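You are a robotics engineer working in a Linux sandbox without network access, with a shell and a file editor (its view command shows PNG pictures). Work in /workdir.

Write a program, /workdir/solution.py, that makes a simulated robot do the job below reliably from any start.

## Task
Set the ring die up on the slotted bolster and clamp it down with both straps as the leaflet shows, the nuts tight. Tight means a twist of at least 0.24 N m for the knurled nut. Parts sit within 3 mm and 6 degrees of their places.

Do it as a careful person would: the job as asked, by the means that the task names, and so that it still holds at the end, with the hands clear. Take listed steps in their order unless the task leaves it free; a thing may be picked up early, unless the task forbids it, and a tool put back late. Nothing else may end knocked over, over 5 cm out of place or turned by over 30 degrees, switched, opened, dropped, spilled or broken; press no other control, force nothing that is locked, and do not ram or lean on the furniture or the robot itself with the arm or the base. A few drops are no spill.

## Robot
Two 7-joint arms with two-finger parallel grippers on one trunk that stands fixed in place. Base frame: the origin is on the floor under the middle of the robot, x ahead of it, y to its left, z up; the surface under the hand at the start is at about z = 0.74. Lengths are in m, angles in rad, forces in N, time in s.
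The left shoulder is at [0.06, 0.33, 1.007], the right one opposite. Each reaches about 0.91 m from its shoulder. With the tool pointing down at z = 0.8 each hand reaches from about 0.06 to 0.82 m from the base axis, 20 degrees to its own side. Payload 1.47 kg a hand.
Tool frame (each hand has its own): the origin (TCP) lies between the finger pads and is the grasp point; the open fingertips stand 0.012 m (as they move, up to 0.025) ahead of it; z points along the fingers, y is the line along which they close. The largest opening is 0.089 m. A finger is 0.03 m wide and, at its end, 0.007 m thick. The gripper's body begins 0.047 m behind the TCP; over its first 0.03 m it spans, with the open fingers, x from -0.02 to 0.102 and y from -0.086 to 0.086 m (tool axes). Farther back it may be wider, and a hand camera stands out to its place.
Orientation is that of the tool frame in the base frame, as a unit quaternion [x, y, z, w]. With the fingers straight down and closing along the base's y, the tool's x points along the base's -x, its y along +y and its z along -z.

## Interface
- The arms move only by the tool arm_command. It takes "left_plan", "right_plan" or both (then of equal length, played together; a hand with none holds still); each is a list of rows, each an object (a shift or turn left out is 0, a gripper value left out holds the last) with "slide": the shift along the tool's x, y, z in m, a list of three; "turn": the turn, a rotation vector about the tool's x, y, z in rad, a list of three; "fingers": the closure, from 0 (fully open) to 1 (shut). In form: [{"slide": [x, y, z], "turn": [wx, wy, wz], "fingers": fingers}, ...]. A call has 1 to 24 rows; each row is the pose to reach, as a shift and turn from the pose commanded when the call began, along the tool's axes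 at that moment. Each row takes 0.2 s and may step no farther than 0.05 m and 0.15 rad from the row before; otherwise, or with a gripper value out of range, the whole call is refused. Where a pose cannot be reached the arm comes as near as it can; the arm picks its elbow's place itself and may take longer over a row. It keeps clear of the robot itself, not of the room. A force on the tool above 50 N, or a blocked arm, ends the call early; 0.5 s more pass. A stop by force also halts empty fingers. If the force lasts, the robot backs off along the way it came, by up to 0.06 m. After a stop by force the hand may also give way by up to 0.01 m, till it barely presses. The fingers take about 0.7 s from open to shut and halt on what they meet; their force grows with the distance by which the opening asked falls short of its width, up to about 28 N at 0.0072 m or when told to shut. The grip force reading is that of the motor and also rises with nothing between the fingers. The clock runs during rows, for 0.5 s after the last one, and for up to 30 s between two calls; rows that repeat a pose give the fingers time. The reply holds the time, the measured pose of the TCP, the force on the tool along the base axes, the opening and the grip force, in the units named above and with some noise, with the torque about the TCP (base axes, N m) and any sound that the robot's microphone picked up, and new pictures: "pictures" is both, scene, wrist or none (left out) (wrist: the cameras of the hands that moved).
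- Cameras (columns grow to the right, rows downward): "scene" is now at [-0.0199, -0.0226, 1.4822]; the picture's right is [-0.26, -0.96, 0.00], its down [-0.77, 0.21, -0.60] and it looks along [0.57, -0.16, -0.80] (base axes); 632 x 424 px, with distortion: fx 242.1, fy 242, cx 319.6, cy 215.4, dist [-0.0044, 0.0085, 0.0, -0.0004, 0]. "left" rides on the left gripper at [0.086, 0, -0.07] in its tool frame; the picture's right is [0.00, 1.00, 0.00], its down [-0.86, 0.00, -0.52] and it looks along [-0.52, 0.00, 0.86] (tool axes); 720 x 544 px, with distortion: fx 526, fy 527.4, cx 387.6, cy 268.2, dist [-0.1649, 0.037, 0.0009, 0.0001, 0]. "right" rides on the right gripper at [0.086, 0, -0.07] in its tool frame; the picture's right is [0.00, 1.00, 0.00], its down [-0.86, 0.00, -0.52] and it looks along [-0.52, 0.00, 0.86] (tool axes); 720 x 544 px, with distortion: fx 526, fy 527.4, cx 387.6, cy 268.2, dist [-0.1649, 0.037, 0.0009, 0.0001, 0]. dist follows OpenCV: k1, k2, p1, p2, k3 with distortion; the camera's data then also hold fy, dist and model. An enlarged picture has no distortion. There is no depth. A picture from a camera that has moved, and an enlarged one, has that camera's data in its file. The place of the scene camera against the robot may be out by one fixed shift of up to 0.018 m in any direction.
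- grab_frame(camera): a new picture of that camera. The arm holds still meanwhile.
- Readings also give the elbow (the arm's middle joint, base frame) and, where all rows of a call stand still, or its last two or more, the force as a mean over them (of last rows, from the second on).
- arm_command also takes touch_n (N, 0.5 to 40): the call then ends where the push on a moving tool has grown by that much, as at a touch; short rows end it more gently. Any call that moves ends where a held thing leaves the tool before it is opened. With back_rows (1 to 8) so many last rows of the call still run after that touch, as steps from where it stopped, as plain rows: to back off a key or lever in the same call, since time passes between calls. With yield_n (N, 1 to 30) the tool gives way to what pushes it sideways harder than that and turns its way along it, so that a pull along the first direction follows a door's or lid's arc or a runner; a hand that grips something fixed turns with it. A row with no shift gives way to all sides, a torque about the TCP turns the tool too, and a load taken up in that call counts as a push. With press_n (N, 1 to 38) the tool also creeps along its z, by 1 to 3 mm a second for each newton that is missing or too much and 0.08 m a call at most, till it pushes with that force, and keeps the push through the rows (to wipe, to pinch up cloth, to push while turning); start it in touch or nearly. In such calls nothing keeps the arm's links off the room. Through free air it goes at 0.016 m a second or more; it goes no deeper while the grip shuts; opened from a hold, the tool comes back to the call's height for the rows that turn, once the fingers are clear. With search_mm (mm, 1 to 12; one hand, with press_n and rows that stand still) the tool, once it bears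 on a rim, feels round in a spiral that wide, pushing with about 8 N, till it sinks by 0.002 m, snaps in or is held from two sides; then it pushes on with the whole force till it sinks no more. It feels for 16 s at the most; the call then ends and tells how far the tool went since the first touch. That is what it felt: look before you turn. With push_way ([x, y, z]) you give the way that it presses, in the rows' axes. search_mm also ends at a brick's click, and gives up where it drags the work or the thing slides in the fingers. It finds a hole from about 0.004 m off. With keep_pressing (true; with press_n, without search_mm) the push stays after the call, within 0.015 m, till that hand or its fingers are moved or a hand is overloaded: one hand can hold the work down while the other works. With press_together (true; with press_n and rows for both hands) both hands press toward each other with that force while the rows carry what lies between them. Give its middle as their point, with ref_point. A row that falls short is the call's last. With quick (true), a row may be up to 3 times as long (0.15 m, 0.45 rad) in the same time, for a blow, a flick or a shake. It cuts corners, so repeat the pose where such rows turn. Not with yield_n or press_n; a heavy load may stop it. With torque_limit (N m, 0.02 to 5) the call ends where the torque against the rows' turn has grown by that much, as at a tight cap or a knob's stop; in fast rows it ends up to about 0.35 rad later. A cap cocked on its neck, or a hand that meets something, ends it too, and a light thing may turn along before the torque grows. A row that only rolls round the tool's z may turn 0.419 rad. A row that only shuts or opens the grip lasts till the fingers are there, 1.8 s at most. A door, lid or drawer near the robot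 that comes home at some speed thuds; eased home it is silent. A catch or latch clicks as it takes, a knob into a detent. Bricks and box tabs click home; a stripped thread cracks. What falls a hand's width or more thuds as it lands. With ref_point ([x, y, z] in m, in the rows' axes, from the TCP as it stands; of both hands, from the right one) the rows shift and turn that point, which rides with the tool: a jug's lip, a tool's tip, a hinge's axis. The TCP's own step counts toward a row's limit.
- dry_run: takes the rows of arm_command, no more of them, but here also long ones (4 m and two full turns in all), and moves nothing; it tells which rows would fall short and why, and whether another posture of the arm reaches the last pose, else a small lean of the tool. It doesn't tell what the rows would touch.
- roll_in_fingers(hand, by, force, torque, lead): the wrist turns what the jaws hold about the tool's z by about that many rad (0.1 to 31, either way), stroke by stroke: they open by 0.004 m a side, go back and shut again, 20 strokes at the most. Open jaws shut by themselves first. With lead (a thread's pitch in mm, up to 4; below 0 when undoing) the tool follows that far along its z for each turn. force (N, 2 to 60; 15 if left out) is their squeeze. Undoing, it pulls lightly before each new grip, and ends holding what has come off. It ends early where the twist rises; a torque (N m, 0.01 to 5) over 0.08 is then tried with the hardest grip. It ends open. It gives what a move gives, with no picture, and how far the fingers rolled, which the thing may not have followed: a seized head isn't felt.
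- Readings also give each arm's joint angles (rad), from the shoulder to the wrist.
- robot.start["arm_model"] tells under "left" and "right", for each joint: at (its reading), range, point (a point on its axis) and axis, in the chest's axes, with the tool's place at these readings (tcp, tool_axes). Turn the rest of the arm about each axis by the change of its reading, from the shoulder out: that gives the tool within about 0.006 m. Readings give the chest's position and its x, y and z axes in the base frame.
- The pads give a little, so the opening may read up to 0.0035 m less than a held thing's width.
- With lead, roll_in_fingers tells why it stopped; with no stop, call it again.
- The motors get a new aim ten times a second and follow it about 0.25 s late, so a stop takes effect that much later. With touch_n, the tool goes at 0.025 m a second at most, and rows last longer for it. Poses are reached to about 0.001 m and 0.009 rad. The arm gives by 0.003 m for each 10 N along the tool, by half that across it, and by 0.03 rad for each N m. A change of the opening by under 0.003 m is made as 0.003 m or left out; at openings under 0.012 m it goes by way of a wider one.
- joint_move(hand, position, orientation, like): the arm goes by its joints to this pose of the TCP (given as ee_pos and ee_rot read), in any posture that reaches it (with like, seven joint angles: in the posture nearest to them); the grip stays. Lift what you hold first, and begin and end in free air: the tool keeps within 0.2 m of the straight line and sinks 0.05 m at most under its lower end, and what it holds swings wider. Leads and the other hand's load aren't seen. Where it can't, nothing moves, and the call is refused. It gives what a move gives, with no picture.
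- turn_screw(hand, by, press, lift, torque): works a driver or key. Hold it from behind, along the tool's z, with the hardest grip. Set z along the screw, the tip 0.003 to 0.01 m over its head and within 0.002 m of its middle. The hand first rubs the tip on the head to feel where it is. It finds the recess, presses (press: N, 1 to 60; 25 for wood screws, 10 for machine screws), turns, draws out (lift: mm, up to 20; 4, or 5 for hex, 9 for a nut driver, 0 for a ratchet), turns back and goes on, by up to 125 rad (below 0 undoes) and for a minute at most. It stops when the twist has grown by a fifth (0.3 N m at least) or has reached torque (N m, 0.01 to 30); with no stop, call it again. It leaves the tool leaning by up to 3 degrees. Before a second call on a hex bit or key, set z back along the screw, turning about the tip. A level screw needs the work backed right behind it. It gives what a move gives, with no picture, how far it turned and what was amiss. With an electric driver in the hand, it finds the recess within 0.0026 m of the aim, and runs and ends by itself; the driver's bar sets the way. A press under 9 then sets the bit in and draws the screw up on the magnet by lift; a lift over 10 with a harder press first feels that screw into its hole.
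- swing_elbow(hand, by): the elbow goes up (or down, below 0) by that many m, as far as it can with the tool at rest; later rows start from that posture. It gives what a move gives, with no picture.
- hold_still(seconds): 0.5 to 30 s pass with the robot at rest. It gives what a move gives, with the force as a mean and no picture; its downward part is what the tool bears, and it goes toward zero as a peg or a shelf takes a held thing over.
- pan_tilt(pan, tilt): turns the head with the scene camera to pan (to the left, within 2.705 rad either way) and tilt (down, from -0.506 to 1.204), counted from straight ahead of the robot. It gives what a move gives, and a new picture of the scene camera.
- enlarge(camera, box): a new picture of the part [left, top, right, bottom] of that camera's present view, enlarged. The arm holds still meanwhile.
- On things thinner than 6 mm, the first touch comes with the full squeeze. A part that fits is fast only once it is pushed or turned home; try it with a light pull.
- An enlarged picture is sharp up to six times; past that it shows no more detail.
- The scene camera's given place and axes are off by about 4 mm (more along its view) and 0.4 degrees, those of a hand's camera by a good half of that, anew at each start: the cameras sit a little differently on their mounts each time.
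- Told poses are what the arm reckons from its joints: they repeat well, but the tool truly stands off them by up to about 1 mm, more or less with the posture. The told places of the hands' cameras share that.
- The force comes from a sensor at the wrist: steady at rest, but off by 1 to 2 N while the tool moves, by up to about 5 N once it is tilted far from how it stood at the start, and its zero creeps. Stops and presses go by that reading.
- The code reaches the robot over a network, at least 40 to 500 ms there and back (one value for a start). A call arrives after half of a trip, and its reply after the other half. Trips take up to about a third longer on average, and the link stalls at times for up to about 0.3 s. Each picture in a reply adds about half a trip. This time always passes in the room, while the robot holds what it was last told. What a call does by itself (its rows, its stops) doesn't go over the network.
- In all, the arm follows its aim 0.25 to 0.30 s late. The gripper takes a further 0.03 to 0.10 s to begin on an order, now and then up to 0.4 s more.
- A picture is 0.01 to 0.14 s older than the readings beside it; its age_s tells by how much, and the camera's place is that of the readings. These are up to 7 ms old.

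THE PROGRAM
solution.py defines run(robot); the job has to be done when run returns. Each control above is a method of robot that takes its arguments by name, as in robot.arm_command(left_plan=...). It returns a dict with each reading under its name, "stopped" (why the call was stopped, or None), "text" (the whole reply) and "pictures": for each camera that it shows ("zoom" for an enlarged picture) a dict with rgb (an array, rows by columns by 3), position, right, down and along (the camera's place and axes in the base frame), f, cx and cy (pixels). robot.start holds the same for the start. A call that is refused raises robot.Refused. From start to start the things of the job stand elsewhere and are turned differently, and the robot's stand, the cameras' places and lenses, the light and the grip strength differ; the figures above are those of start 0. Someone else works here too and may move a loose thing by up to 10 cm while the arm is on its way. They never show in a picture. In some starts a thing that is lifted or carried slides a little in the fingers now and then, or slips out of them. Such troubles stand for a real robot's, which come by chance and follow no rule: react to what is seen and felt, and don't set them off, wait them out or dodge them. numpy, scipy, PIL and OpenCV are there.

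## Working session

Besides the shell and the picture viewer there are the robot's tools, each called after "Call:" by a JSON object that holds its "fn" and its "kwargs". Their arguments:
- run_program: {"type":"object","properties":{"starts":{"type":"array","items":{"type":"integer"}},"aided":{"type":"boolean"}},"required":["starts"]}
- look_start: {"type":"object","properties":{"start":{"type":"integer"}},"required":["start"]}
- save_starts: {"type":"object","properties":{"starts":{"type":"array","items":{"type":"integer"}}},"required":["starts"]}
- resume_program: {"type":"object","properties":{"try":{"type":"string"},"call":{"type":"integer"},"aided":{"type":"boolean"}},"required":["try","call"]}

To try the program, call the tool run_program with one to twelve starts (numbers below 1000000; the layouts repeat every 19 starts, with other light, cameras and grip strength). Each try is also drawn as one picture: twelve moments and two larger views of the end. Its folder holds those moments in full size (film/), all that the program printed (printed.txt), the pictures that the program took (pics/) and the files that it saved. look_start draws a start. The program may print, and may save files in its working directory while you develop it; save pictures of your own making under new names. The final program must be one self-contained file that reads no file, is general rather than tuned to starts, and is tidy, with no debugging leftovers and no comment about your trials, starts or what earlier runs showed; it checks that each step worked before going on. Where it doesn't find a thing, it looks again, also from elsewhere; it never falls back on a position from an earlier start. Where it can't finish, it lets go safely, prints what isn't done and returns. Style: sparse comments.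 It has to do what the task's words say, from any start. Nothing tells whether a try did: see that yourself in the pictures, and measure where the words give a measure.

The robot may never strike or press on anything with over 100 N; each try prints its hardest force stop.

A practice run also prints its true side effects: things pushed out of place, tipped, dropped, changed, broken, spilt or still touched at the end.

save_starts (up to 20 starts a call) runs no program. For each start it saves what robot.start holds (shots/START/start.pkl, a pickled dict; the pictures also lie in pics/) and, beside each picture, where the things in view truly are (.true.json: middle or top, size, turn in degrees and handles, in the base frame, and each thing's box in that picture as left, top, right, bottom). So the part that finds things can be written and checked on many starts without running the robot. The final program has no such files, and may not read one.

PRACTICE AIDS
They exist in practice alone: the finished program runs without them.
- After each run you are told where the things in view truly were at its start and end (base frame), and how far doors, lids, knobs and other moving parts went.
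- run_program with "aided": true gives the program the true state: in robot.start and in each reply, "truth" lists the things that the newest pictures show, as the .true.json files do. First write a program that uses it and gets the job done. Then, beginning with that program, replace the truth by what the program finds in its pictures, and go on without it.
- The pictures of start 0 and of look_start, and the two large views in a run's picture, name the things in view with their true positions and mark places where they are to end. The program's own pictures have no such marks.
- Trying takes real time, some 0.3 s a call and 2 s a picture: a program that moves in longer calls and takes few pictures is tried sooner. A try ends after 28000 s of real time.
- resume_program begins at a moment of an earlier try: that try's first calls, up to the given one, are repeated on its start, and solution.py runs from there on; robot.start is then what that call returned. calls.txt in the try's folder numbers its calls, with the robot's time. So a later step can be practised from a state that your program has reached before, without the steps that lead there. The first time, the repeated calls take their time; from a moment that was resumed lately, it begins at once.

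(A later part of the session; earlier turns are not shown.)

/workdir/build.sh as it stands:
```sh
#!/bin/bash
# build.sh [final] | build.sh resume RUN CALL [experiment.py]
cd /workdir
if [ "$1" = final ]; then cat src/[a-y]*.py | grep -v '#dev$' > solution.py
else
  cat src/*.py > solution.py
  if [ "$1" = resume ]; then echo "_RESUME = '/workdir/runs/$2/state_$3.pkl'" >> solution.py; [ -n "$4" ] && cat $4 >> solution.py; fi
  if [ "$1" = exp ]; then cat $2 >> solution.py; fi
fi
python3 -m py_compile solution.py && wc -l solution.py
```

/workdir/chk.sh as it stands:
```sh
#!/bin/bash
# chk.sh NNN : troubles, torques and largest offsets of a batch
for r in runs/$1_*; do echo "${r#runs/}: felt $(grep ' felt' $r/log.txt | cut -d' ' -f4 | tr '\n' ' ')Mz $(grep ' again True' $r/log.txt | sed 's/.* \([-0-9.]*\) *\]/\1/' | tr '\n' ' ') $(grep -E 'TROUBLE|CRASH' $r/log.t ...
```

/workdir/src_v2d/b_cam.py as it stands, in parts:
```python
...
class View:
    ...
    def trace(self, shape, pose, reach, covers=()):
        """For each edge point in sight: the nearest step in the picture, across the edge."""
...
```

```bash
cd /workdir; ./chk.sh 032; for r in runs/032_*; do echo $r; grep -n "torque" $r/trace.txt | grep -v "torque_limit': 0.185" | grep -i "stopped\|grown\|twist" | tail -4 | cut -c1-330; done 2>&1 | head -80
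```

```text
032_start200: felt 1.13 Mz -0.1 -0.2  247 the nut does not lie as it did;
032_start201: felt -0.70 Mz 0.1 -0.3  97 the heel is not between the fingers;102 the heel does not lie as it did;
032_start202: felt -0.23 Mz  -0.2  240 the nut is not held as it should be;
032_start203: felt 0.19 Mz  -0.1  
032_start204: felt 0.92 Mz -0.2 -0.2  
032_start205: felt -0.49 Mz -0.3 -0.1  130 the held thing left the tool; the commanded ;176 the nut does not lie as it did;
032_start206: felt -2.35 Mz -0.3 -0.2  98 the die did not go in;158 the strap is not held as it should be;173 the strap is not between the fingers;191 the strap does not lie as it did;247 the nut does not lie as it did;
032_start207: felt 0.78 Mz -0.2 -0.2  
032_start208: felt -2.65 Mz -0.4 -0.2  
032_start211: felt -4.93 Mz -0.3 -0.3  198 the nut does not lie as it did;272 the held thing left the tool; the commanded ;297 the held thing left the tool; the commanded ;
runs/032_start200
241:241 p56 t=557 arm_command right {'torque_limit': 0.37} pos=[ 498.4 -181.1  833.9] rot=[ 0.757  0.653 -0.002  0.002] F=[0.0, 0.2, -0.4] M=[0.05, 0.06, -0.06] q=[ 0.07  0.18  0.26  2.24 -0.08  0.73 -1.04] gap=33.3 grip=24.2 stopped in row 4 (right hand): the torque grew by the amount asked; the commanded pose is now the measur
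242:242 p56 t=558 arm_command right {'torque_limit': 0.37} pos=[ 498.4 -181.2  833.8] rot=[ 0.76   0.65  -0.003  0.002] F=[0.2, 0.0, -0.5] M=[0.03, 0.08, -0.1] q=[ 0.07  0.18  0.26  2.24 -0.08  0.73 -1.03] gap=33.3 grip=24.3 stopped in row 4 (right hand): the torque grew by the amount asked; the commanded pose is now the measure
311:311 p67 t=718 arm_command right {'torque_limit': 0.37} pos=[498.5 -38.3 834.4] rot=[ 0.973 -0.23   0.002  0.001] F=[0.0, 0.2, -0.6] M=[-0.03, -0.06, -0.29] q=[ 0.52  0.35  0.07  1.99 -0.04  0.8   1.08] gap=32.8 grip=24.0 stopped in row 19 (right hand): the torque grew by the amount asked; the commanded pose is now the measur
312:312 p67 t=720 arm_command right {'torque_limit': 0.37} pos=[498.5 -38.2 834.3] rot=[ 0.971 -0.239  0.001  0.002] F=[-0.1, -0.1, -0.7] M=[-0.09, -0.04, -0.2] q=[ 0.53  0.35  0.06  1.99 -0.04  0.8   1.1 ] gap=32.8 grip=23.7 stopped in row 5 (right hand): the torque grew by the amount asked; the commanded pose is now the measur
runs/032_start201
221:221 p52 t=576 arm_command right {'torque_limit': 0.37} pos=[ 599.1 -179.9  833.2] rot=[ 0.982  0.188  0.002 -0.001] F=[0.5, 0.1, -0.1] M=[-0.04, 0.13, -0.32] q=[ 0.03  0.46  0.27  1.84 -0.16  0.85 -0.  ] gap=32.8 grip=24.2 stopped in row 13 (right hand): the torque grew by the amount asked; the commanded pose is now the meas
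222:222 p52 t=578 arm_command right {'torque_limit': 0.37} pos=[ 599.1 -179.9  833.2] rot=[ 0.983  0.184  0.002 -0.001] F=[0.0, 0.5, 0.0] M=[-0.22, 0.0, 0.06] q=[ 0.03  0.46  0.27  1.84 -0.16  0.85  0.  ] gap=32.8 grip=24.5 stopped in row 4 (right hand): the torque grew by the amount asked; the commanded pose is now the measured
293:293 p60 t=768 arm_command right {'torque_limit': 0.37} pos=[596.6 -36.9 834.8] rot=[ 0.96   0.28  -0.004  0.   ] F=[0.2, 0.1, -0.2] M=[0.16, 0.21, -0.32] q=[ 0.3   0.63  0.25  1.56 -0.18  0.98  0.04] gap=32.8 grip=24.0 stopped in row 10 (right hand): the torque grew by the amount asked; the commanded pose is now the measured
294:294 p60 t=770 arm_command right {'torque_limit': 0.37} pos=[596.5 -36.9 834.7] rot=[ 0.962  0.272 -0.004  0.001] F=[1.0, -0.1, -0.2] M=[0.14, 0.26, -0.32] q=[ 0.31  0.63  0.24  1.56 -0.17  0.98  0.05] gap=32.8 grip=23.7 stopped in row 5 (right hand): the torque grew by the amount asked; the commanded pose is now the measured
runs/032_start202
228:228 p53 t=574 arm_command right {'torque_limit': 0.37} pos=[ 498.3 -182.2  834.6] rot=[ 0.993 -0.114 -0.003  0.   ] F=[1.0, -1.4, 0.3] M=[0.22, 0.06, 0.0] q=[ 0.22  0.18  0.1   2.24 -0.02  0.73  0.57] gap=33.3 grip=27.3 stopped in row 17 (right hand): the torque grew by the amount asked; the commanded pose is now the measure
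229:229 p53 t=576 arm_command right {'torque_limit': 0.37} pos=[ 498.2 -182.2  834.6] rot=[ 0.993 -0.117 -0.003  0.   ] F=[1.2, -0.9, 0.2] M=[0.22, -0.01, 0.02] q=[ 0.22  0.18  0.1   2.24 -0.02  0.73  0.58] gap=33.3 grip=27.4 stopped in row 4 (right hand): the torque grew by the amount asked; the commanded pose is now the measur
298:298 p62 t=744 arm_command right {'torque_limit': 0.37} pos=[498.5 -38.5 834.2] rot=[ 0.936 -0.351 -0.001  0.001] F=[0.9, -0.1, 0.6] M=[0.16, 0.12, -0.19] q=[ 0.57  0.35  0.02  1.98 -0.01  0.8   1.31] gap=32.8 grip=25.4 stopped in row 22 (right hand): the torque grew by the amount asked; the commanded pose is now the measured
299:299 p62 t=746 arm_command right {'torque_limit': 0.37} pos=[498.4 -38.5 834.2] rot=[ 0.934 -0.358 -0.001  0.001] F=[1.6, -0.5, 0.6] M=[0.23, 0.12, -0.2] q=[ 0.57  0.35  0.01  1.98 -0.    0.8   1.32] gap=32.8 grip=25.1 stopped in row 4 (right hand): the torque grew by the amount asked; the commanded pose is now the measured o
runs/032_start203
206:206 p49 t=514 arm_command right {'torque_limit': 0.37} pos=[ 498.1 -282.5  835.6] rot=[ 0.858  0.514 -0.001  0.001] F=[0.0, 0.6, 0.6] M=[0.0, -0.02, -0.11] q=[ 0.    0.11  0.11  2.33 -0.02  0.71 -0.95] gap=33.5 grip=27.6 stopped in row 6 (right hand): the torque grew by the amount asked; the commanded pose is now the measure
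207:207 p49 t=516 arm_command right {'torque_limit': 0.37} pos=[ 498.2 -282.4  835.6] rot=[ 0.86   0.51  -0.002  0.001] F=[0.1, 1.0, 0.5] M=[-0.07, 0.0, -0.05] q=[ 0.    0.11  0.11  2.33 -0.02  0.71 -0.94] gap=33.5 grip=27.8 stopped in row 4 (right hand): the torque grew by the amount asked; the commanded pose is now the measure
254:254 p53 t=633 arm_command right {'torque_limit': 0.37} pos=[ 498.  -137.9  834.8] rot=[-0.648  0.762  0.001 -0.001] F=[-1.0, 0.5, 0.7] M=[-0.05, -0.12, -0.33] q=[ 0.46  0.22 -0.05  2.18  0.02  0.74  2.13] gap=32.8 grip=27.8 stopped in row 8 (right hand): the torque grew by the amount asked; the commanded pose is now the meas
255:255 p53 t=634 arm_command right {'torque_limit': 0.37} pos=[ 498.  -137.7  834.8] rot=[-0.643  0.766 -0.001 -0.001] F=[0.6, 1.1, 0.3] M=[-0.01, 0.04, -0.14] q=[ 0.47  0.22 -0.05  2.18  0.02  0.74  2.14] gap=32.8 grip=28.1 stopped in row 4 (right hand): the torque grew by the amount asked; the commanded pose is now the measur
runs/032_start204
234:234 p56 t=528 arm_command right {'torque_limit': 0.37} pos=[ 546.5 -180.7  834.6] rot=[0.821 0.571 0.    0.   ] F=[-0.1, 0.7, 0.1] M=[-0.03, 0.06, -0.32] q=[ 0.48  0.31 -0.18  2.06  0.08  0.78 -0.97] gap=32.9 grip=28.4 stopped in row 5 (right hand): the torque grew by the amount asked; the commanded pose is now the measured 
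235:235 p56 t=529 arm_command right {'torque_limit': 0.37} pos=[ 546.5 -180.6  834.6] rot=[ 0.825  0.566 -0.001  0.001] F=[0.6, 0.7, 0.0] M=[-0.12, 0.1, -0.16] q=[ 0.48  0.31 -0.18  2.06  0.08  0.78 -0.96] gap=32.9 grip=28.4 stopped in row 5 (right hand): the torque grew by the amount asked; the commanded pose is now the measure
286:286 p60 t=642 arm_command right {'torque_limit': 0.37} pos=[548.5 -37.  834.1] rot=[ 0.823  0.569 -0.001  0.001] F=[-1.1, 1.8, 0.1] M=[0.05, 0.09, -0.22] q=[ 0.59  0.48 -0.05  1.79  0.03  0.87 -0.69] gap=32.9 grip=27.8 stopped in row 5 (right hand): the torque grew by the amount asked; the commanded pose is now the measured 
287:287 p60 t=643 arm_command right {'torque_limit': 0.37} pos=[548.5 -37.1 834.1] rot=[ 0.827  0.563 -0.001  0.   ] F=[-0.3, 0.9, 0.2] M=[-0.1, 0.09, -0.25] q=[ 0.59  0.48 -0.05  1.79  0.03  0.87 -0.68] gap=32.9 grip=28.1 stopped in row 4 (right hand): the torque grew by the amount asked; the commanded pose is now the measured 
runs/032_start205
246:246 p59 t=592 arm_command right {'torque_limit': 0.37} pos=[ 497.9 -184.4  835.6] rot=[ 0.858  0.513 -0.003  0.   ] F=[-1.2, 0.1, 0.5] M=[0.01, -0.02, -0.22] q=[ 0.03  0.18  0.3   2.24 -0.08  0.74 -0.7 ] gap=32.9 grip=23.7 stopped in row 6 (right hand): the torque grew by the amount asked; the commanded pose is now the measu
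247:247 p59 t=594 arm_command right {'torque_limit': 0.37} pos=[ 497.9 -184.3  835.6] rot=[ 0.862  0.507 -0.003  0.001] F=[0.4, 0.4, -0.2] M=[-0.04, 0.09, -0.26] q=[ 0.03  0.18  0.3   2.24 -0.08  0.74 -0.68] gap=32.9 grip=23.6 stopped in row 5 (right hand): the torque grew by the amount asked; the commanded pose is now the measu
298:298 p63 t=716 arm_command right {'torque_limit': 0.37} pos=[498.  -38.2 833.6] rot=[0.948 0.318 0.    0.   ] F=[-0.9, 1.2, -0.2] M=[-0.01, 0.02, -0.26] q=[ 0.35  0.36  0.26  1.99 -0.13  0.8   0.03] gap=32.9 grip=24.2 stopped in row 10 (right hand): the torque grew by the amount asked; the commanded pose is now the measured o
299:299 p63 t=718 arm_command right {'torque_limit': 0.37} pos=[498.  -38.1 833.6] rot=[0.95  0.312 0.    0.   ] F=[-0.9, 1.4, -0.1] M=[-0.27, -0.11, -0.12] q=[ 0.35  0.36  0.26  1.99 -0.13  0.8   0.04] gap=32.9 grip=23.5 stopped in row 4 (right hand): the torque grew by the amount asked; the commanded pose is now the measured o
runs/032_start206
316:316 p72 t=743 arm_command right {'torque_limit': 0.37} pos=[ 497.7 -182.2  834.7] rot=[ 0.991  0.134 -0.002  0.   ] F=[-0.6, 0.7, 0.0] M=[-0.07, -0.04, -0.36] q=[-0.04  0.18  0.37  2.24 -0.1   0.73  0.13] gap=32.7 grip=28.1 stopped in row 13 (right hand): the torque grew by the amount asked; the commanded pose is now the mea
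317:317 p72 t=744 arm_command right {'torque_limit': 0.37} pos=[ 497.7 -182.1  834.7] rot=[ 0.992  0.13  -0.002  0.   ] F=[-0.3, 0.5, 0.0] M=[0.1, -0.04, -0.26] q=[-0.04  0.18  0.37  2.24 -0.1   0.73  0.14] gap=32.7 grip=27.9 stopped in row 4 (right hand): the torque grew by the amount asked; the commanded pose is now the measur
368:368 p76 t=862 arm_command right {'torque_limit': 0.37} pos=[497.4 -37.9 834.6] rot=[ 0.994 -0.106 -0.002 -0.001] F=[-1.1, -0.1, 1.3] M=[-0.17, 0.01, -0.28] q=[ 0.21  0.38  0.41  1.98 -0.2   0.82  0.94] gap=32.7 grip=27.7 stopped in row 17 (right hand): the torque grew by the amount asked; the commanded pose is now the measur
369:369 p76 t=864 arm_command right {'torque_limit': 0.37} pos=[497.4 -37.9 834.5] rot=[ 0.994 -0.112 -0.002  0.   ] F=[-1.5, -0.6, 1.5] M=[-0.06, -0.09, -0.23] q=[ 0.21  0.38  0.4   1.98 -0.2   0.82  0.95] gap=32.7 grip=27.8 stopped in row 5 (right hand): the torque grew by the amount asked; the commanded pose is now the measur
runs/032_start207
210:210 p49 t=462 arm_command right {'torque_limit': 0.37} pos=[ 497.5 -182.7  833.8] rot=[ 0.939 -0.345  0.     0.001] F=[-0.1, -0.5, -0.4] M=[0.05, -0.06, -0.06] q=[ 0.29  0.17  0.04  2.25 -0.01  0.72  1.04] gap=33.3 grip=26.2 stopped in row 21 (right hand): the torque grew by the amount asked; the commanded pose is now the me
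211:211 p49 t=463 arm_command right {'torque_limit': 0.37} pos=[ 497.5 -182.7  833.8] rot=[ 0.937 -0.349  0.001  0.001] F=[-0.8, -0.8, 0.1] M=[0.08, 0.04, -0.17] q=[ 0.29  0.17  0.04  2.25 -0.01  0.72  1.05] gap=32.6 grip=26.0 stopped in row 4 (right hand): the torque grew by the amount asked; the commanded pose is now the measu
262:262 p53 t=574 arm_command right {'torque_limit': 0.37} pos=[497.6 -38.  835.4] rot=[-0.659  0.752  0.001  0.   ] F=[-0.4, 0.2, -0.4] M=[0.05, 0.05, -0.33] q=[ 0.54  0.35  0.05  1.99 -0.02  0.8   2.3 ] gap=32.6 grip=26.0 stopped in row 8 (right hand): the torque grew by the amount asked; the commanded pose is now the measured
263:263 p53 t=575 arm_command right {'torque_limit': 0.37} pos=[497.6 -38.  835.4] rot=[-0.655  0.756  0.     0.   ] F=[-0.5, 0.2, -0.3] M=[0.09, -0.02, -0.25] q=[ 0.54  0.35  0.05  1.99 -0.02  0.8   2.32] gap=32.6 grip=25.8 stopped in row 5 (right hand): the torque grew by the amount asked; the commanded pose is now the measure
runs/032_start208
237:237 p57 t=559 arm_command right {'torque_limit': 0.37} pos=[ 597.5 -180.8  835.2] rot=[ 0.982 -0.187 -0.001  0.001] F=[1.1, -0.3, 0.0] M=[0.08, 0.11, -0.27] q=[ 0.29  0.44 -0.02  1.84  0.01  0.86  0.64] gap=32.9 grip=28.1 stopped in row 18 (right hand): the torque grew by the amount asked; the commanded pose is now the measu
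238:238 p57 t=560 arm_command right {'torque_limit': 0.37} pos=[ 597.5 -180.8  835.2] rot=[ 0.981 -0.194  0.     0.001] F=[0.6, -0.3, -0.1] M=[0.07, 0.1, -0.36] q=[ 0.3   0.44 -0.03  1.84  0.01  0.85  0.65] gap=32.9 grip=28.6 stopped in row 5 (right hand): the torque grew by the amount asked; the commanded pose is now the measur
293:293 p61 t=684 arm_command right {'torque_limit': 0.37} pos=[596.9 -37.3 835.3] rot=[ 0.784  0.62  -0.001  0.   ] F=[0.4, -0.8, 0.0] M=[0.12, 0.09, -0.36] q=[ 0.25  0.64  0.31  1.57 -0.22  0.98 -0.7 ] gap=32.9 grip=26.2 stopped in row 4 (right hand): the torque grew by the amount asked; the commanded pose is now the measured 
294:294 p61 t=686 arm_command right {'torque_limit': 0.37} pos=[596.9 -37.3 835.3] rot=[ 0.786  0.618 -0.001  0.001] F=[1.8, -1.1, -0.4] M=[0.19, 0.33, -0.2] q=[ 0.25  0.64  0.31  1.57 -0.22  0.98 -0.7 ] gap=32.9 grip=26.3 stopped in row 4 (right hand): the torque grew by the amount asked; the commanded pose is now the measured 
runs/032_start211
261:261 p63 t=582 arm_command right {'torque_limit': 0.37} pos=[ 598.  -181.5  834.1] rot=[ 0.912  0.411 -0.004  0.001] F=[-0.7, 0.3, -0.1] M=[0.06, -0.07, -0.33] q=[ 0.09  0.46  0.2   1.84 -0.12  0.87 -0.5 ] gap=32.8 grip=25.8 stopped in row 8 (right hand): the torque grew by the amount asked; the commanded pose is now the meas
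262:262 p63 t=583 arm_command right {'torque_limit': 0.37} pos=[ 598.  -181.5  834.1] rot=[ 0.914  0.405 -0.004  0.001] F=[-0.4, 0.0, 0.0] M=[0.16, 0.0, -0.26] q=[ 0.09  0.46  0.2   1.84 -0.12  0.87 -0.48] gap=32.8 grip=25.4 stopped in row 5 (right hand): the torque grew by the amount asked; the commanded pose is now the measure
349:349 p76 t=764 arm_command right {'torque_limit': 0.37} pos=[598.8 -37.2 834.1] rot=[ 0.999 -0.053 -0.001  0.   ] F=[-0.9, 0.2, -0.3] M=[0.02, -0.1, -0.32] q=[ 0.52  0.62 -0.03  1.56  0.02  0.96  0.59] gap=32.8 grip=27.8 stopped in row 16 (right hand): the torque grew by the amount asked; the commanded pose is now the measure
350:350 p76 t=766 arm_command right {'torque_limit': 0.37} pos=[598.8 -37.2 834.1] rot=[ 0.998 -0.06  -0.001  0.001] F=[-1.4, -0.6, 0.7] M=[0.11, -0.09, -0.26] q=[ 0.52  0.62 -0.04  1.56  0.02  0.96  0.6 ] gap=32.8 grip=28.0 stopped in row 5 (right hand): the torque grew by the amount asked; the commanded pose is now the measure
```

```bash
cd /workdir; cat src/z_dev.py; python3 - <<'E'
import re,glob,numpy as np
for f in sorted(glob.glob('runs/032_*/trace.txt')):
    M=[];
    for l in open(f):
        m=re.search(r'M=\[([^\]]*)\].*gap=([\d.]+) grip=([\d.]+)',l)
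        if m and ' right ' in l and float(m[3])<3: M.append([float(x) for x in m[1].split(',')])
    M=np.array(M); print(f[5:17],len(M),M.mean(0).round(3),M.std(0).round(3))
E
sed -n 218,232p runs/032_start202/trace.txt | cut -c1-260; sed -n 225,232p runs/032_start202/calls.txt | cut -c1-300
```

```text
import json, pickle, io, sys, time as _time, traceback as _tb
np.set_printoptions(suppress=True, linewidth=200)
_calls = [0, 0]
_log = []
_RESUME = None
def log(*items):
    out = ' '.join(str(np.round(np.asarray(i, float), 1)) if isinstance(i, (np.ndarray, list)) else '%.2f' % i if isinstance(i, (float, np.floating)) else str(i) for i in items)
    _log.append(f'{_calls[0]} p{_calls[1]} {out}')
    try:
        open('log.txt', 'w').write('\n'.join(_log) + '\n')
    except OSError:
        pass
    if out.startswith(('DONE',)):
        print(_log[-1][:110])
_trace = []
_armed, _job, _dropped, _DROP, _SEED, _rng = [False], [None], set(), {}, 0, None
_insert = Job.insert
def _hooked(self, arm, step):
    _job[0] = self
    _armed[0] = step not in _dropped and _rng.random() < _DROP.get(step[0], 0)
    _dropped.add(step)
    try:
        return _insert(self, arm, step)
    finally:
        _armed[0] = False
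Job.insert = _hooked
class _Robot:
    def __init__(self, robot):
        self._r, self.start, self.Refused = robot, robot.start, robot.Refused
    def __getattr__(self, name):
        f = getattr(self._r, name)
        def g(*a, **k):
            _calls[0] += 1
            drop = _armed[0] and name == 'arm_command' and 'pictures' not in k
            if drop:
                _armed[0] = False
                rows = k['right_plan']
                at = int(_rng.integers(2, len(rows)))
                rows[at]['fingers'] = max(0, 1 - (_job[0].right.gap + 0.012) / OPEN)
                k['right_plan'] = rows[:at + 2]
                log('DROP', _job[0].right.thing.kind, at, len(rows))
            r = f(*a, **k)
            if drop:
                r['stopped'] = 'the held thing left the tool'
            if r.get('pictures') and 'truth' in r:
                open('truth.txt', 'a').write(json.dumps([_calls[1] + 1, [[t['name'], t['centre'], t['yaw'], t['tilt']] for t in r['truth'] if 'centre' in t and 'yaw' in t and 'tilt' in t]]) + '\n')
            _calls[1] += len(r.get('pictures') or {})
            h = k.get('hand') or ('left' if 'left_plan' in k else 'right')
            if h + '_ee_pos' in r:
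                opts = {n: v for n, v in k.items() if not n.endswith('plan') and n not in ('position', 'orientation', 'like', 'hand')}
                _trace.append(f"{_calls[0]} p{_calls[1]} t={r['time']:.0f} {name} {h} {opts} pos={np.round(np.array(r[h + '_ee_pos']) * 1e3, 1)} rot={np.round(r[h + '_ee_rot'], 3)} F={r[h + '_force']} M={r[h + '_moment']} q={np.round(r[h + '_joint angles'], 2)} gap={r[h + '_finger_gap'] * 1e3:.1f} grip={r[h + '_finger_force']} {r['stopped'] or ''} {[(n, r[n]) for n in r if 'sound' in n or 'heard' in n]}")
                open('trace.txt', 'w').write('\n'.join(_trace) + '\n')
            return r
        return g
class _P(pickle.Pickler):
    def persistent_id(self, o):
        if isinstance(o, _Robot): return ('robot',)
        if isinstance(o, type) and globals().get(o.__name__) is o and o.__module__ == __name__: return ('class', o.__name__)
        if isinstance(o, Shape):
            for k, s in SHAPES.items():
                if s is o: return ('shape', k)
        if isinstance(o, dict) and 'pictures' in o and 'text' in o: return ('reply',)
def _load(path, robot):
    class U(pickle.Unpickler):
        def persistent_load(self, pid):
            return robot if pid[0] == 'robot' else robot.start if pid[0] == 'reply' else globals()[pid[1]] if pid[0] == 'class' else SHAPES[pid[1]]
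    return U(open(path, 'rb')).load()
def checkpoint(job, tag):
    import gzip
    b = io.BytesIO(); _P(b).dump((job, tag, list(_calls)))
    open(f'state_{_calls[0]}.pkl', 'wb').write(b.getvalue())
_run = run
def run(robot):
    t = _time.time()
    r = _Robot(robot)
    globals()['_rng'] = np.random.default_rng([_SEED, int(abs(sum(robot.start['right_ee_pos'])) * 1e4)])
    try:
        if _RESUME:
            job, tag, calls = _load(_RESUME, r)
            _calls[:] = calls
            _experiment(job, tag) if '_experiment' in globals() else job.finish()
        else:
            _run(r)
    except Exception:
        log('CRASH', _tb.format_exc())
        print(_tb.format_exc()[-400:])
    log('real time', _time.time() - t, 'cpu', _time.process_time())
032_start200 174 [ 0.039  0.035 -0.002] [0.027 0.032 0.006]
032_start201 163 [ 0.024  0.06  -0.008] [0.035 0.062 0.007]
032_start202 157 [0.078 0.007 0.012] [0.058 0.058 0.008]
032_start203 144 [-0.013 -0.004  0.015] [0.034 0.03  0.01 ]
032_start204 167 [-0.042  0.035 -0.008] [0.021 0.027 0.007]
032_start205 180 [-0.014  0.024 -0.006] [0.025 0.023 0.006]
032_start206 207 [-0.021 -0.034 -0.002] [0.035 0.032 0.007]
032_start207 154 [ 0.027 -0.007 -0.013] [0.029 0.028 0.008]
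032_start208 158 [ 0.063  0.069 -0.006] [0.045 0.042 0.01 ]
032_start211 197 [ 0.007 -0.034 -0.009] [0.027 0.039 0.011]
218 p53 t=548 arm_command right {} pos=[ 498.4 -182.   835.8] rot=[ 0.207  0.978 -0.003 -0.001] F=[0.5, -1.0, 0.7] M=[0.14, 0.06, 0.02] q=[-0.05  0.18  0.38  2.24 -0.11  0.74 -2.32] gap=33.3 grip=27.6  []
219 p53 t=550 arm_command right {'torque_limit': 0.185} pos=[ 498.1 -182.6  835.3] rot=[ 0.851  0.525 -0.004 -0.002] F=[0.0, -1.2, 0.3] M=[0.14, 0.01, 0.01] q=[ 0.1   0.18  0.22  2.24 -0.06  0.74 -0.74] gap=32.8 grip=27.3  []
220 p53 t=551 arm_command right {} pos=[ 498.1 -182.6  835.3] rot=[ 0.851  0.525 -0.004 -0.002] F=[0.4, -1.2, 0.5] M=[0.16, 0.05, 0.01] q=[ 0.1   0.18  0.22  2.24 -0.06  0.74 -0.74] gap=45.2 grip=0.0  []
221 p53 t=553 arm_command right {} pos=[ 498.2 -182.5  835.5] rot=[ 0.707  0.707 -0.004  0.   ] F=[0.4, -1.3, 0.6] M=[0.17, 0.05, 0.02] q=[ 0.06  0.18  0.27  2.24 -0.08  0.74 -1.19] gap=45.2 grip=0.1  []
222 p53 t=555 arm_command right {} pos=[ 498.3 -182.5  835.7] rot=[ 0.707  0.707 -0.004  0.   ] F=[0.4, -1.0, 0.5] M=[0.13, -0.01, 0.02] q=[ 0.06  0.18  0.27  2.24 -0.08  0.74 -1.19] gap=33.3 grip=28.4  []
223 p53 t=560 arm_command right {'torque_limit': 0.37} pos=[ 498.2 -182.6  835.4] rot=[ 0.901 -0.434 -0.003  0.002] F=[0.8, -1.1, 0.8] M=[0.07, 0.04, 0.03] q=[ 0.29  0.18  0.04  2.24 -0.01  0.74  1.23] gap=33.3 grip=27.8  []
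224 p53 t=563 arm_command right {'torque_limit': 0.37} pos=[ 498.2 -182.3  835.3] rot=[-0.509  0.861  0.003 -0.004] F=[0.2, -0.7, 0.3] M=[0.11, 0.04, 0.04] q=[ 0.39  0.18 -0.07  2.24  0.02  0.74  2.38] gap=33.3 grip=28.1  []
225 p53 t=564 arm_command right {} pos=[ 498.2 -182.3  835.3] rot=[-0.51   0.86   0.003 -0.004] F=[0.3, -0.8, 0.3] M=[0.11, 0.03, 0.01] q=[ 0.39  0.18 -0.07  2.24  0.02  0.74  2.38] gap=45.5 grip=0.2  []
226 p53 t=568 arm_command right {} pos=[ 497.8 -182.1  834.7] rot=[ 0.707  0.708 -0.002 -0.001] F=[-0.1, -0.8, 0.3] M=[0.1, -0.03, 0.02] q=[ 0.06  0.18  0.27  2.24 -0.07  0.73 -1.19] gap=45.5 grip=0.1  []
227 p53 t=569 arm_command right {} pos=[ 497.9 -182.2  835. ] rot=[ 0.707  0.707 -0.002 -0.001] F=[0.2, -0.8, 0.5] M=[0.1, 0.02, 0.02] q=[ 0.06  0.18  0.27  2.24 -0.07  0.73 -1.19] gap=33.3 grip=27.7  []
228 p53 t=574 arm_command right {'torque_limit': 0.37} pos=[ 498.3 -182.2  834.6] rot=[ 0.993 -0.114 -0.003  0.   ] F=[1.0, -1.4, 0.3] M=[0.22, 0.06, 0.0] q=[ 0.22  0.18  0.1   2.24 -0.02  0.73  0.57] gap=33.3 grip=27.3 stopped in row 17 (right hand): the torq
229 p53 t=576 arm_command right {'torque_limit': 0.37} pos=[ 498.2 -182.2  834.6] rot=[ 0.993 -0.117 -0.003  0.   ] F=[1.2, -0.9, 0.2] M=[0.22, -0.01, 0.02] q=[ 0.22  0.18  0.1   2.24 -0.02  0.73  0.58] gap=33.3 grip=27.4 stopped in row 4 (right hand): the tor
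230 p53 t=577 arm_command right {} pos=[ 498.2 -182.2  834.6] rot=[ 0.993 -0.117 -0.003  0.   ] F=[0.5, -1.3, 0.2] M=[0.17, 0.07, 0.03] q=[ 0.22  0.18  0.1   2.24 -0.02  0.73  0.58] gap=43.5 grip=0.1  []
231 p53 t=578 arm_command right {} pos=[ 498.4 -182.2  904.3] rot=[ 0.993 -0.117 -0.003  0.   ] F=[0.1, -1.0, 0.3] M=[0.13, 0.01, 0.02] q=[ 0.22  0.05  0.11  2.17 -0.    0.92  0.56] gap=43.5 grip=0.0  []
232 p54 t=580 arm_command right {'pictures': 'wrist'} pos=[ 498.4 -182.2  904.5] rot=[ 0.993 -0.117 -0.003  0.   ] F=[0.5, -0.8, 0.5] M=[0.09, 0.07, 0.02] q=[ 0.22  0.05  0.11  2.17 -0.    0.93  0.56] gap=43.5 grip=0.1  []
225 564.3 s arm_command
226 567.6 s arm_command
227 569.1 s arm_command
228 574.0 s arm_command
229 575.7 s arm_command
230 577.0 s arm_command
231 578.5 s arm_command
232 579.5 s arm_command
```

```bash
cd /workdir; cp solution.py /tmp/solution_dev_v2d.py; cat > solution.py <<'E'
import numpy as np
from scipy.spatial.transform import Rotation as R
def run(robot):
    q0 = R.from_quat(robot.start['right_ee_rot'])
    def step(by):
        r = robot.arm_command(right_plan=[{'turn': [0, 0, by]}, {'turn': [0, 0, by]}])
        a = (q0.inv() * R.from_quat(r['right_ee_rot'])).as_rotvec()[2]
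        return f"{a*1e3:.0f}:{r['right_moment'][2]:.2f}" + (' S' if r['stopped'] else '') + (' SOUND' if 'crack' in r['text'] else '')
    print('start', robot.start['right_moment'])
    print('back', ' '.join(step(-0.005) for _ in range(16)))
    print('fwd', ' '.join(step(0.005) for _ in range(30)))
    print('back', ' '.join(step(-0.005) for _ in range(20)))
E
```

```text
(no output)
```

Call:
{"fn": "resume_program", "kwargs": {"try": "032_start202", "call": 229}}

```text
start 202: the program ran to its end; ended at 661 s after 66 calls; force stops 0; side effects: cl nut1 is still touched; picture: runs/033_start202/film.png
truly, at the start (base frame, m): die holder middle [0.48, -0.393, 0.749], turned -21.0 degrees; ring die middle [0.371, -0.223, 0.754], turned -67.0 degrees; tee bolt middle [0.631, 0.07, 0.776], turned 26.0 degrees; heel block middle [0.392, 0.027, 0.75], turned -62.0 degrees; clamp strap middle [0.448, 0.11, 0.746], turned -74.0 degrees; thick washer middle [0.68, 0.15, 0.744], turned 55.0 degrees; tee bolt middle [0.396, -0.13, 0.776], turned 157.0 degrees; heel block middle [0.403, -0.314, 0.75], turned -5.0 degrees; clamp strap middle [0.625, -0.271, 0.746], turned 75.0 degrees; thick washer middle [0.588, -0.184, 0.744], turned -20.0 degrees; knurled nut middle [0.331, 0.004, 0.749], turned -4.0 degrees; knurled nut middle [0.542, -0.308, 0.749], turned -12.0 degrees; slotted bolster middle [0.489, -0.11, 0.76], turned -90.0 degrees; tag carton middle [0.478, 0.27, 0.749], turned 0.0 degrees; clip carton middle [0.368, 0.27, 0.749], turned 0.0 degrees; leaflet middle [0.804, -0.154, 0.873], turned -96.0 degrees
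truly, at the end (base frame, m): die holder middle [0.498, -0.11, 0.777], turned 90.0 degrees; ring die middle [0.499, -0.11, 0.782], turned -63.0 degrees; tee bolt middle [0.498, -0.182, 0.785], turned -3.0 degrees; heel block middle [0.498, -0.216, 0.775], turned -90.0 degrees; clamp strap middle [0.498, -0.182, 0.792], turned -90.0 degrees; thick washer middle [0.499, -0.037, 0.802], turned -93.0 degrees; tee bolt middle [0.498, -0.038, 0.784], turned -180.0 degrees; heel block middle [0.498, -0.004, 0.775], turned 90.0 degrees; clamp strap middle [0.498, -0.038, 0.792], turned 90.0 degrees; thick washer middle [0.498, -0.182, 0.802], turned 14.0 degrees; knurled nut middle [0.331, 0.004, 0.749], turned -4.0 degrees; knurled nut middle [0.498, -0.182, 0.815], turned -27.0 degrees; slotted bolster middle [0.489, -0.11, 0.76], turned -90.0 degrees; leaflet middle [0.804, -0.154, 0.873], turned -96.0 degrees; brown mailer left front ear middle [0.322, 0.661, 0.741], turned to -0.0 degrees (shut 90.0, open 0.0); brown mailer left outer wall middle [0.411, 0.67, 0.741], turned to -0.0 degrees (shut 90.0, open 0.0)
truly, parts that move: brown mailer left front ear turns from 90 (shut) to 0 (open) degrees: -0 at the start, -0 to -0 on the way, -0 at the end; brown mailer left outer wall turns from 90 (shut) to 0 (open) degrees: -0 at the start, -0 to -0 on the way, -0 at the end; brown mailer left wall top turns from 90 (shut) to 0 (open) degrees: 0 at the start, 0 to 0 on the way, 0 at the end; brown mailer left inner wall turns from 90 (shut) to 0 (open) degrees: 0 at the start, 0 to 0 on the way, 0 at the end; brown mailer right inner wall turns from 90 (shut) to 0 (open) degrees: 0 at the start, 0 to 0 on the way, 0 at the end; brown mailer right lid wing turns from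 90 (shut) to 0 (open) degrees: 0 at the start, 0 to 0 on the way, 0 at the end; brown mailer right back ear turns from 90 (shut) to 0 (open) degrees: 0 at the start, 0 to 0 on the way, 0 at the end
start [0.22, -0.01, 0.02]
back -2:0.02 -10:0.03 -14:-0.09 -16:-0.04 -22:-0.12 -26:-0.19 -30:-0.11 -34:-0.16 -38:-0.14 -44:-0.20 -48:-0.23 -52:-0.25 -56:-0.17 -66:-0.29 -72:-0.08 -76:-0.18
fwd -78:-0.02 -78:0.23 -76:0.23 -72:0.20 -64:0.40 -60:0.25 -58:0.29 -50:0.40 -46:0.23 -42:0.17 -34:0.28 -30:0.15 -28:0.30 -20:0.33 -16:0.14 -14:0.27 -4:0.42 -2:0.25 -0:0.35 10:0.39 12:0.29 16:0.22 24:0.39 26:0.17 36:0.37 38:0.39 46:0.28 50:0.25 57:0.26 61:0.17
back 61:0.31 61:0.09 52:0.08 50:0.10 46:-0.10 42:-0.02 38:-0.14 36:-0.20 32:-0.12 26:-0.26 22:-0.13 18:-0.12 12:-0.25 8:-0.14 4:-0.20 -6:-0.29 -10:-0.17 -14:-0.18 -16:-0.11 -22:-0.19
```

```bash
cd /workdir; cat > solution.py <<'E'
import numpy as np
from scipy.spatial.transform import Rotation as R
def run(robot):
    q0 = R.from_quat(robot.start['right_ee_rot'])
    out = open('probe.txt', 'w')
    total = [0]
    def step(by, n=1):
        rows = [{'turn': [0, 0, by * (k + 1) / n]} for k in range(n)]
        r = robot.arm_command(right_plan=rows + rows[-1:], pictures='wrist')
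        total[0] += by
        a = (q0.inv() * R.from_quat(r['right_ee_rot'])).as_rotvec()[2]
        near = [(t['name'][:6], t.get('yaw'), np.round(t['centre'], 4).tolist()) for t in r['truth'] if 'centre' in t and t['name'] in ('knurled nut', 'tee bolt', 'thick washer', 'clamp strap') and abs(t['centre'][1] + 0.182) < 0.01 and abs(t['centre'][0] - 0.498) < 0.02]
        print(f"{total[0]:.3f} {np.degrees(a):.1f} Mz {r['right_moment'][2]:.2f} F {r['right_force']} gap {r['right_finger_gap']*1e3:.1f} {r['stopped']} {'CRACK' if 'crack' in r['text'] else ''}", near, file=out, flush=True)
        return r
    r = step(1.2, 10)
    print(r['text'][:1500], file=out)
    for _ in range(40):
        r = step(0.04)
        if r['right_moment'][2] > 0.9: break
    for _ in range(25):
        step(-0.04)
E
```

```text
(no output)
```

Call:
{"fn": "resume_program", "kwargs": {"try": "032_start202", "call": 227, "aided": true}}

```text
start 202: the program ran to its end; ended at 670 s after 66 calls; force stops 0; side effects: cl nut1 is still touched; picture: runs/034_start202/film.png
truly, at the start (base frame, m): die holder middle [0.48, -0.393, 0.749], turned -21.0 degrees; ring die middle [0.371, -0.223, 0.754], turned -67.0 degrees; tee bolt middle [0.631, 0.07, 0.776], turned 26.0 degrees; heel block middle [0.392, 0.027, 0.75], turned -62.0 degrees; clamp strap middle [0.448, 0.11, 0.746], turned -74.0 degrees; thick washer middle [0.68, 0.15, 0.744], turned 55.0 degrees; tee bolt middle [0.396, -0.13, 0.776], turned 157.0 degrees; heel block middle [0.403, -0.314, 0.75], turned -5.0 degrees; clamp strap middle [0.625, -0.271, 0.746], turned 75.0 degrees; thick washer middle [0.588, -0.184, 0.744], turned -20.0 degrees; knurled nut middle [0.331, 0.004, 0.749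], turned -4.0 degrees; knurled nut middle [0.542, -0.308, 0.749], turned -12.0 degrees; slotted bolster middle [0.489, -0.11, 0.76], turned -90.0 degrees; tag carton middle [0.478, 0.27, 0.749], turned 0.0 degrees; clip carton middle [0.368, 0.27, 0.749], turned 0.0 degrees; leaflet middle [0.804, -0.154, 0.873], turned -96.0 degrees
truly, at the end (base frame, m): die holder middle [0.498, -0.11, 0.777], turned 90.0 degrees; ring die middle [0.499, -0.11, 0.782], turned -63.0 degrees; tee bolt middle [0.498, -0.182, 0.785], turned -3.0 degrees; heel block middle [0.498, -0.216, 0.775], turned -90.0 degrees; clamp strap middle [0.498, -0.182, 0.792], turned -90.0 degrees; thick washer middle [0.499, -0.037, 0.802], turned -93.0 degrees; tee bolt middle [0.498, -0.038, 0.784], turned -180.0 degrees; heel block middle [0.498, -0.004, 0.775], turned 90.0 degrees; clamp strap middle [0.498, -0.038, 0.792], turned 90.0 degrees; thick washer middle [0.498, -0.182, 0.802], turned 14.0 degrees; knurled nut middle [0.331, 0.004, 0.749], turned -4.0 degrees; knurled nut middle [0.498, -0.182, 0.815], turned 0.0 degrees; slotted bolster middle [0.489, -0.11, 0.76], turned -90.0 degrees; leaflet middle [0.804, -0.154, 0.873], turned -96.0 degrees; brown mailer left front ear middle [0.322, 0.661, 0.741], turned to -0.0 degrees (shut 90.0, open 0.0); brown mailer left outer wall middle [0.411, 0.67, 0.741], turned to -0.0 degrees (shut 90.0, open 0.0)
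truly, parts that move: brown mailer left front ear turns from 90 (shut) to 0 (open) degrees: -0 at the start, -0 to -0 on the way, -0 at the end; brown mailer left outer wall turns from 90 (shut) to 0 (open) degrees: -0 at the start, -0 to -0 on the way, -0 at the end; brown mailer left wall top turns from 90 (shut) to 0 (open) degrees: 0 at the start, 0 to 0 on the way, 0 at the end; brown mailer left inner wall turns from 90 (shut) to 0 (open) degrees: 0 at the start, 0 to 0 on the way, 0 at the end; brown mailer right inner wall turns from 90 (shut) to 0 (open) degrees: 0 at the start, 0 to 0 on the way, 0 at the end; brown mailer right lid wing turns from 90 (shut) to 0 (open) degrees: 0 at the start, 0 to 0 on the way, 0 at the end; brown mailer right back ear turns from 90 (shut) to 0 (open) degrees: 0 at the start, 0 to 0 on the way, 0 at the end
```

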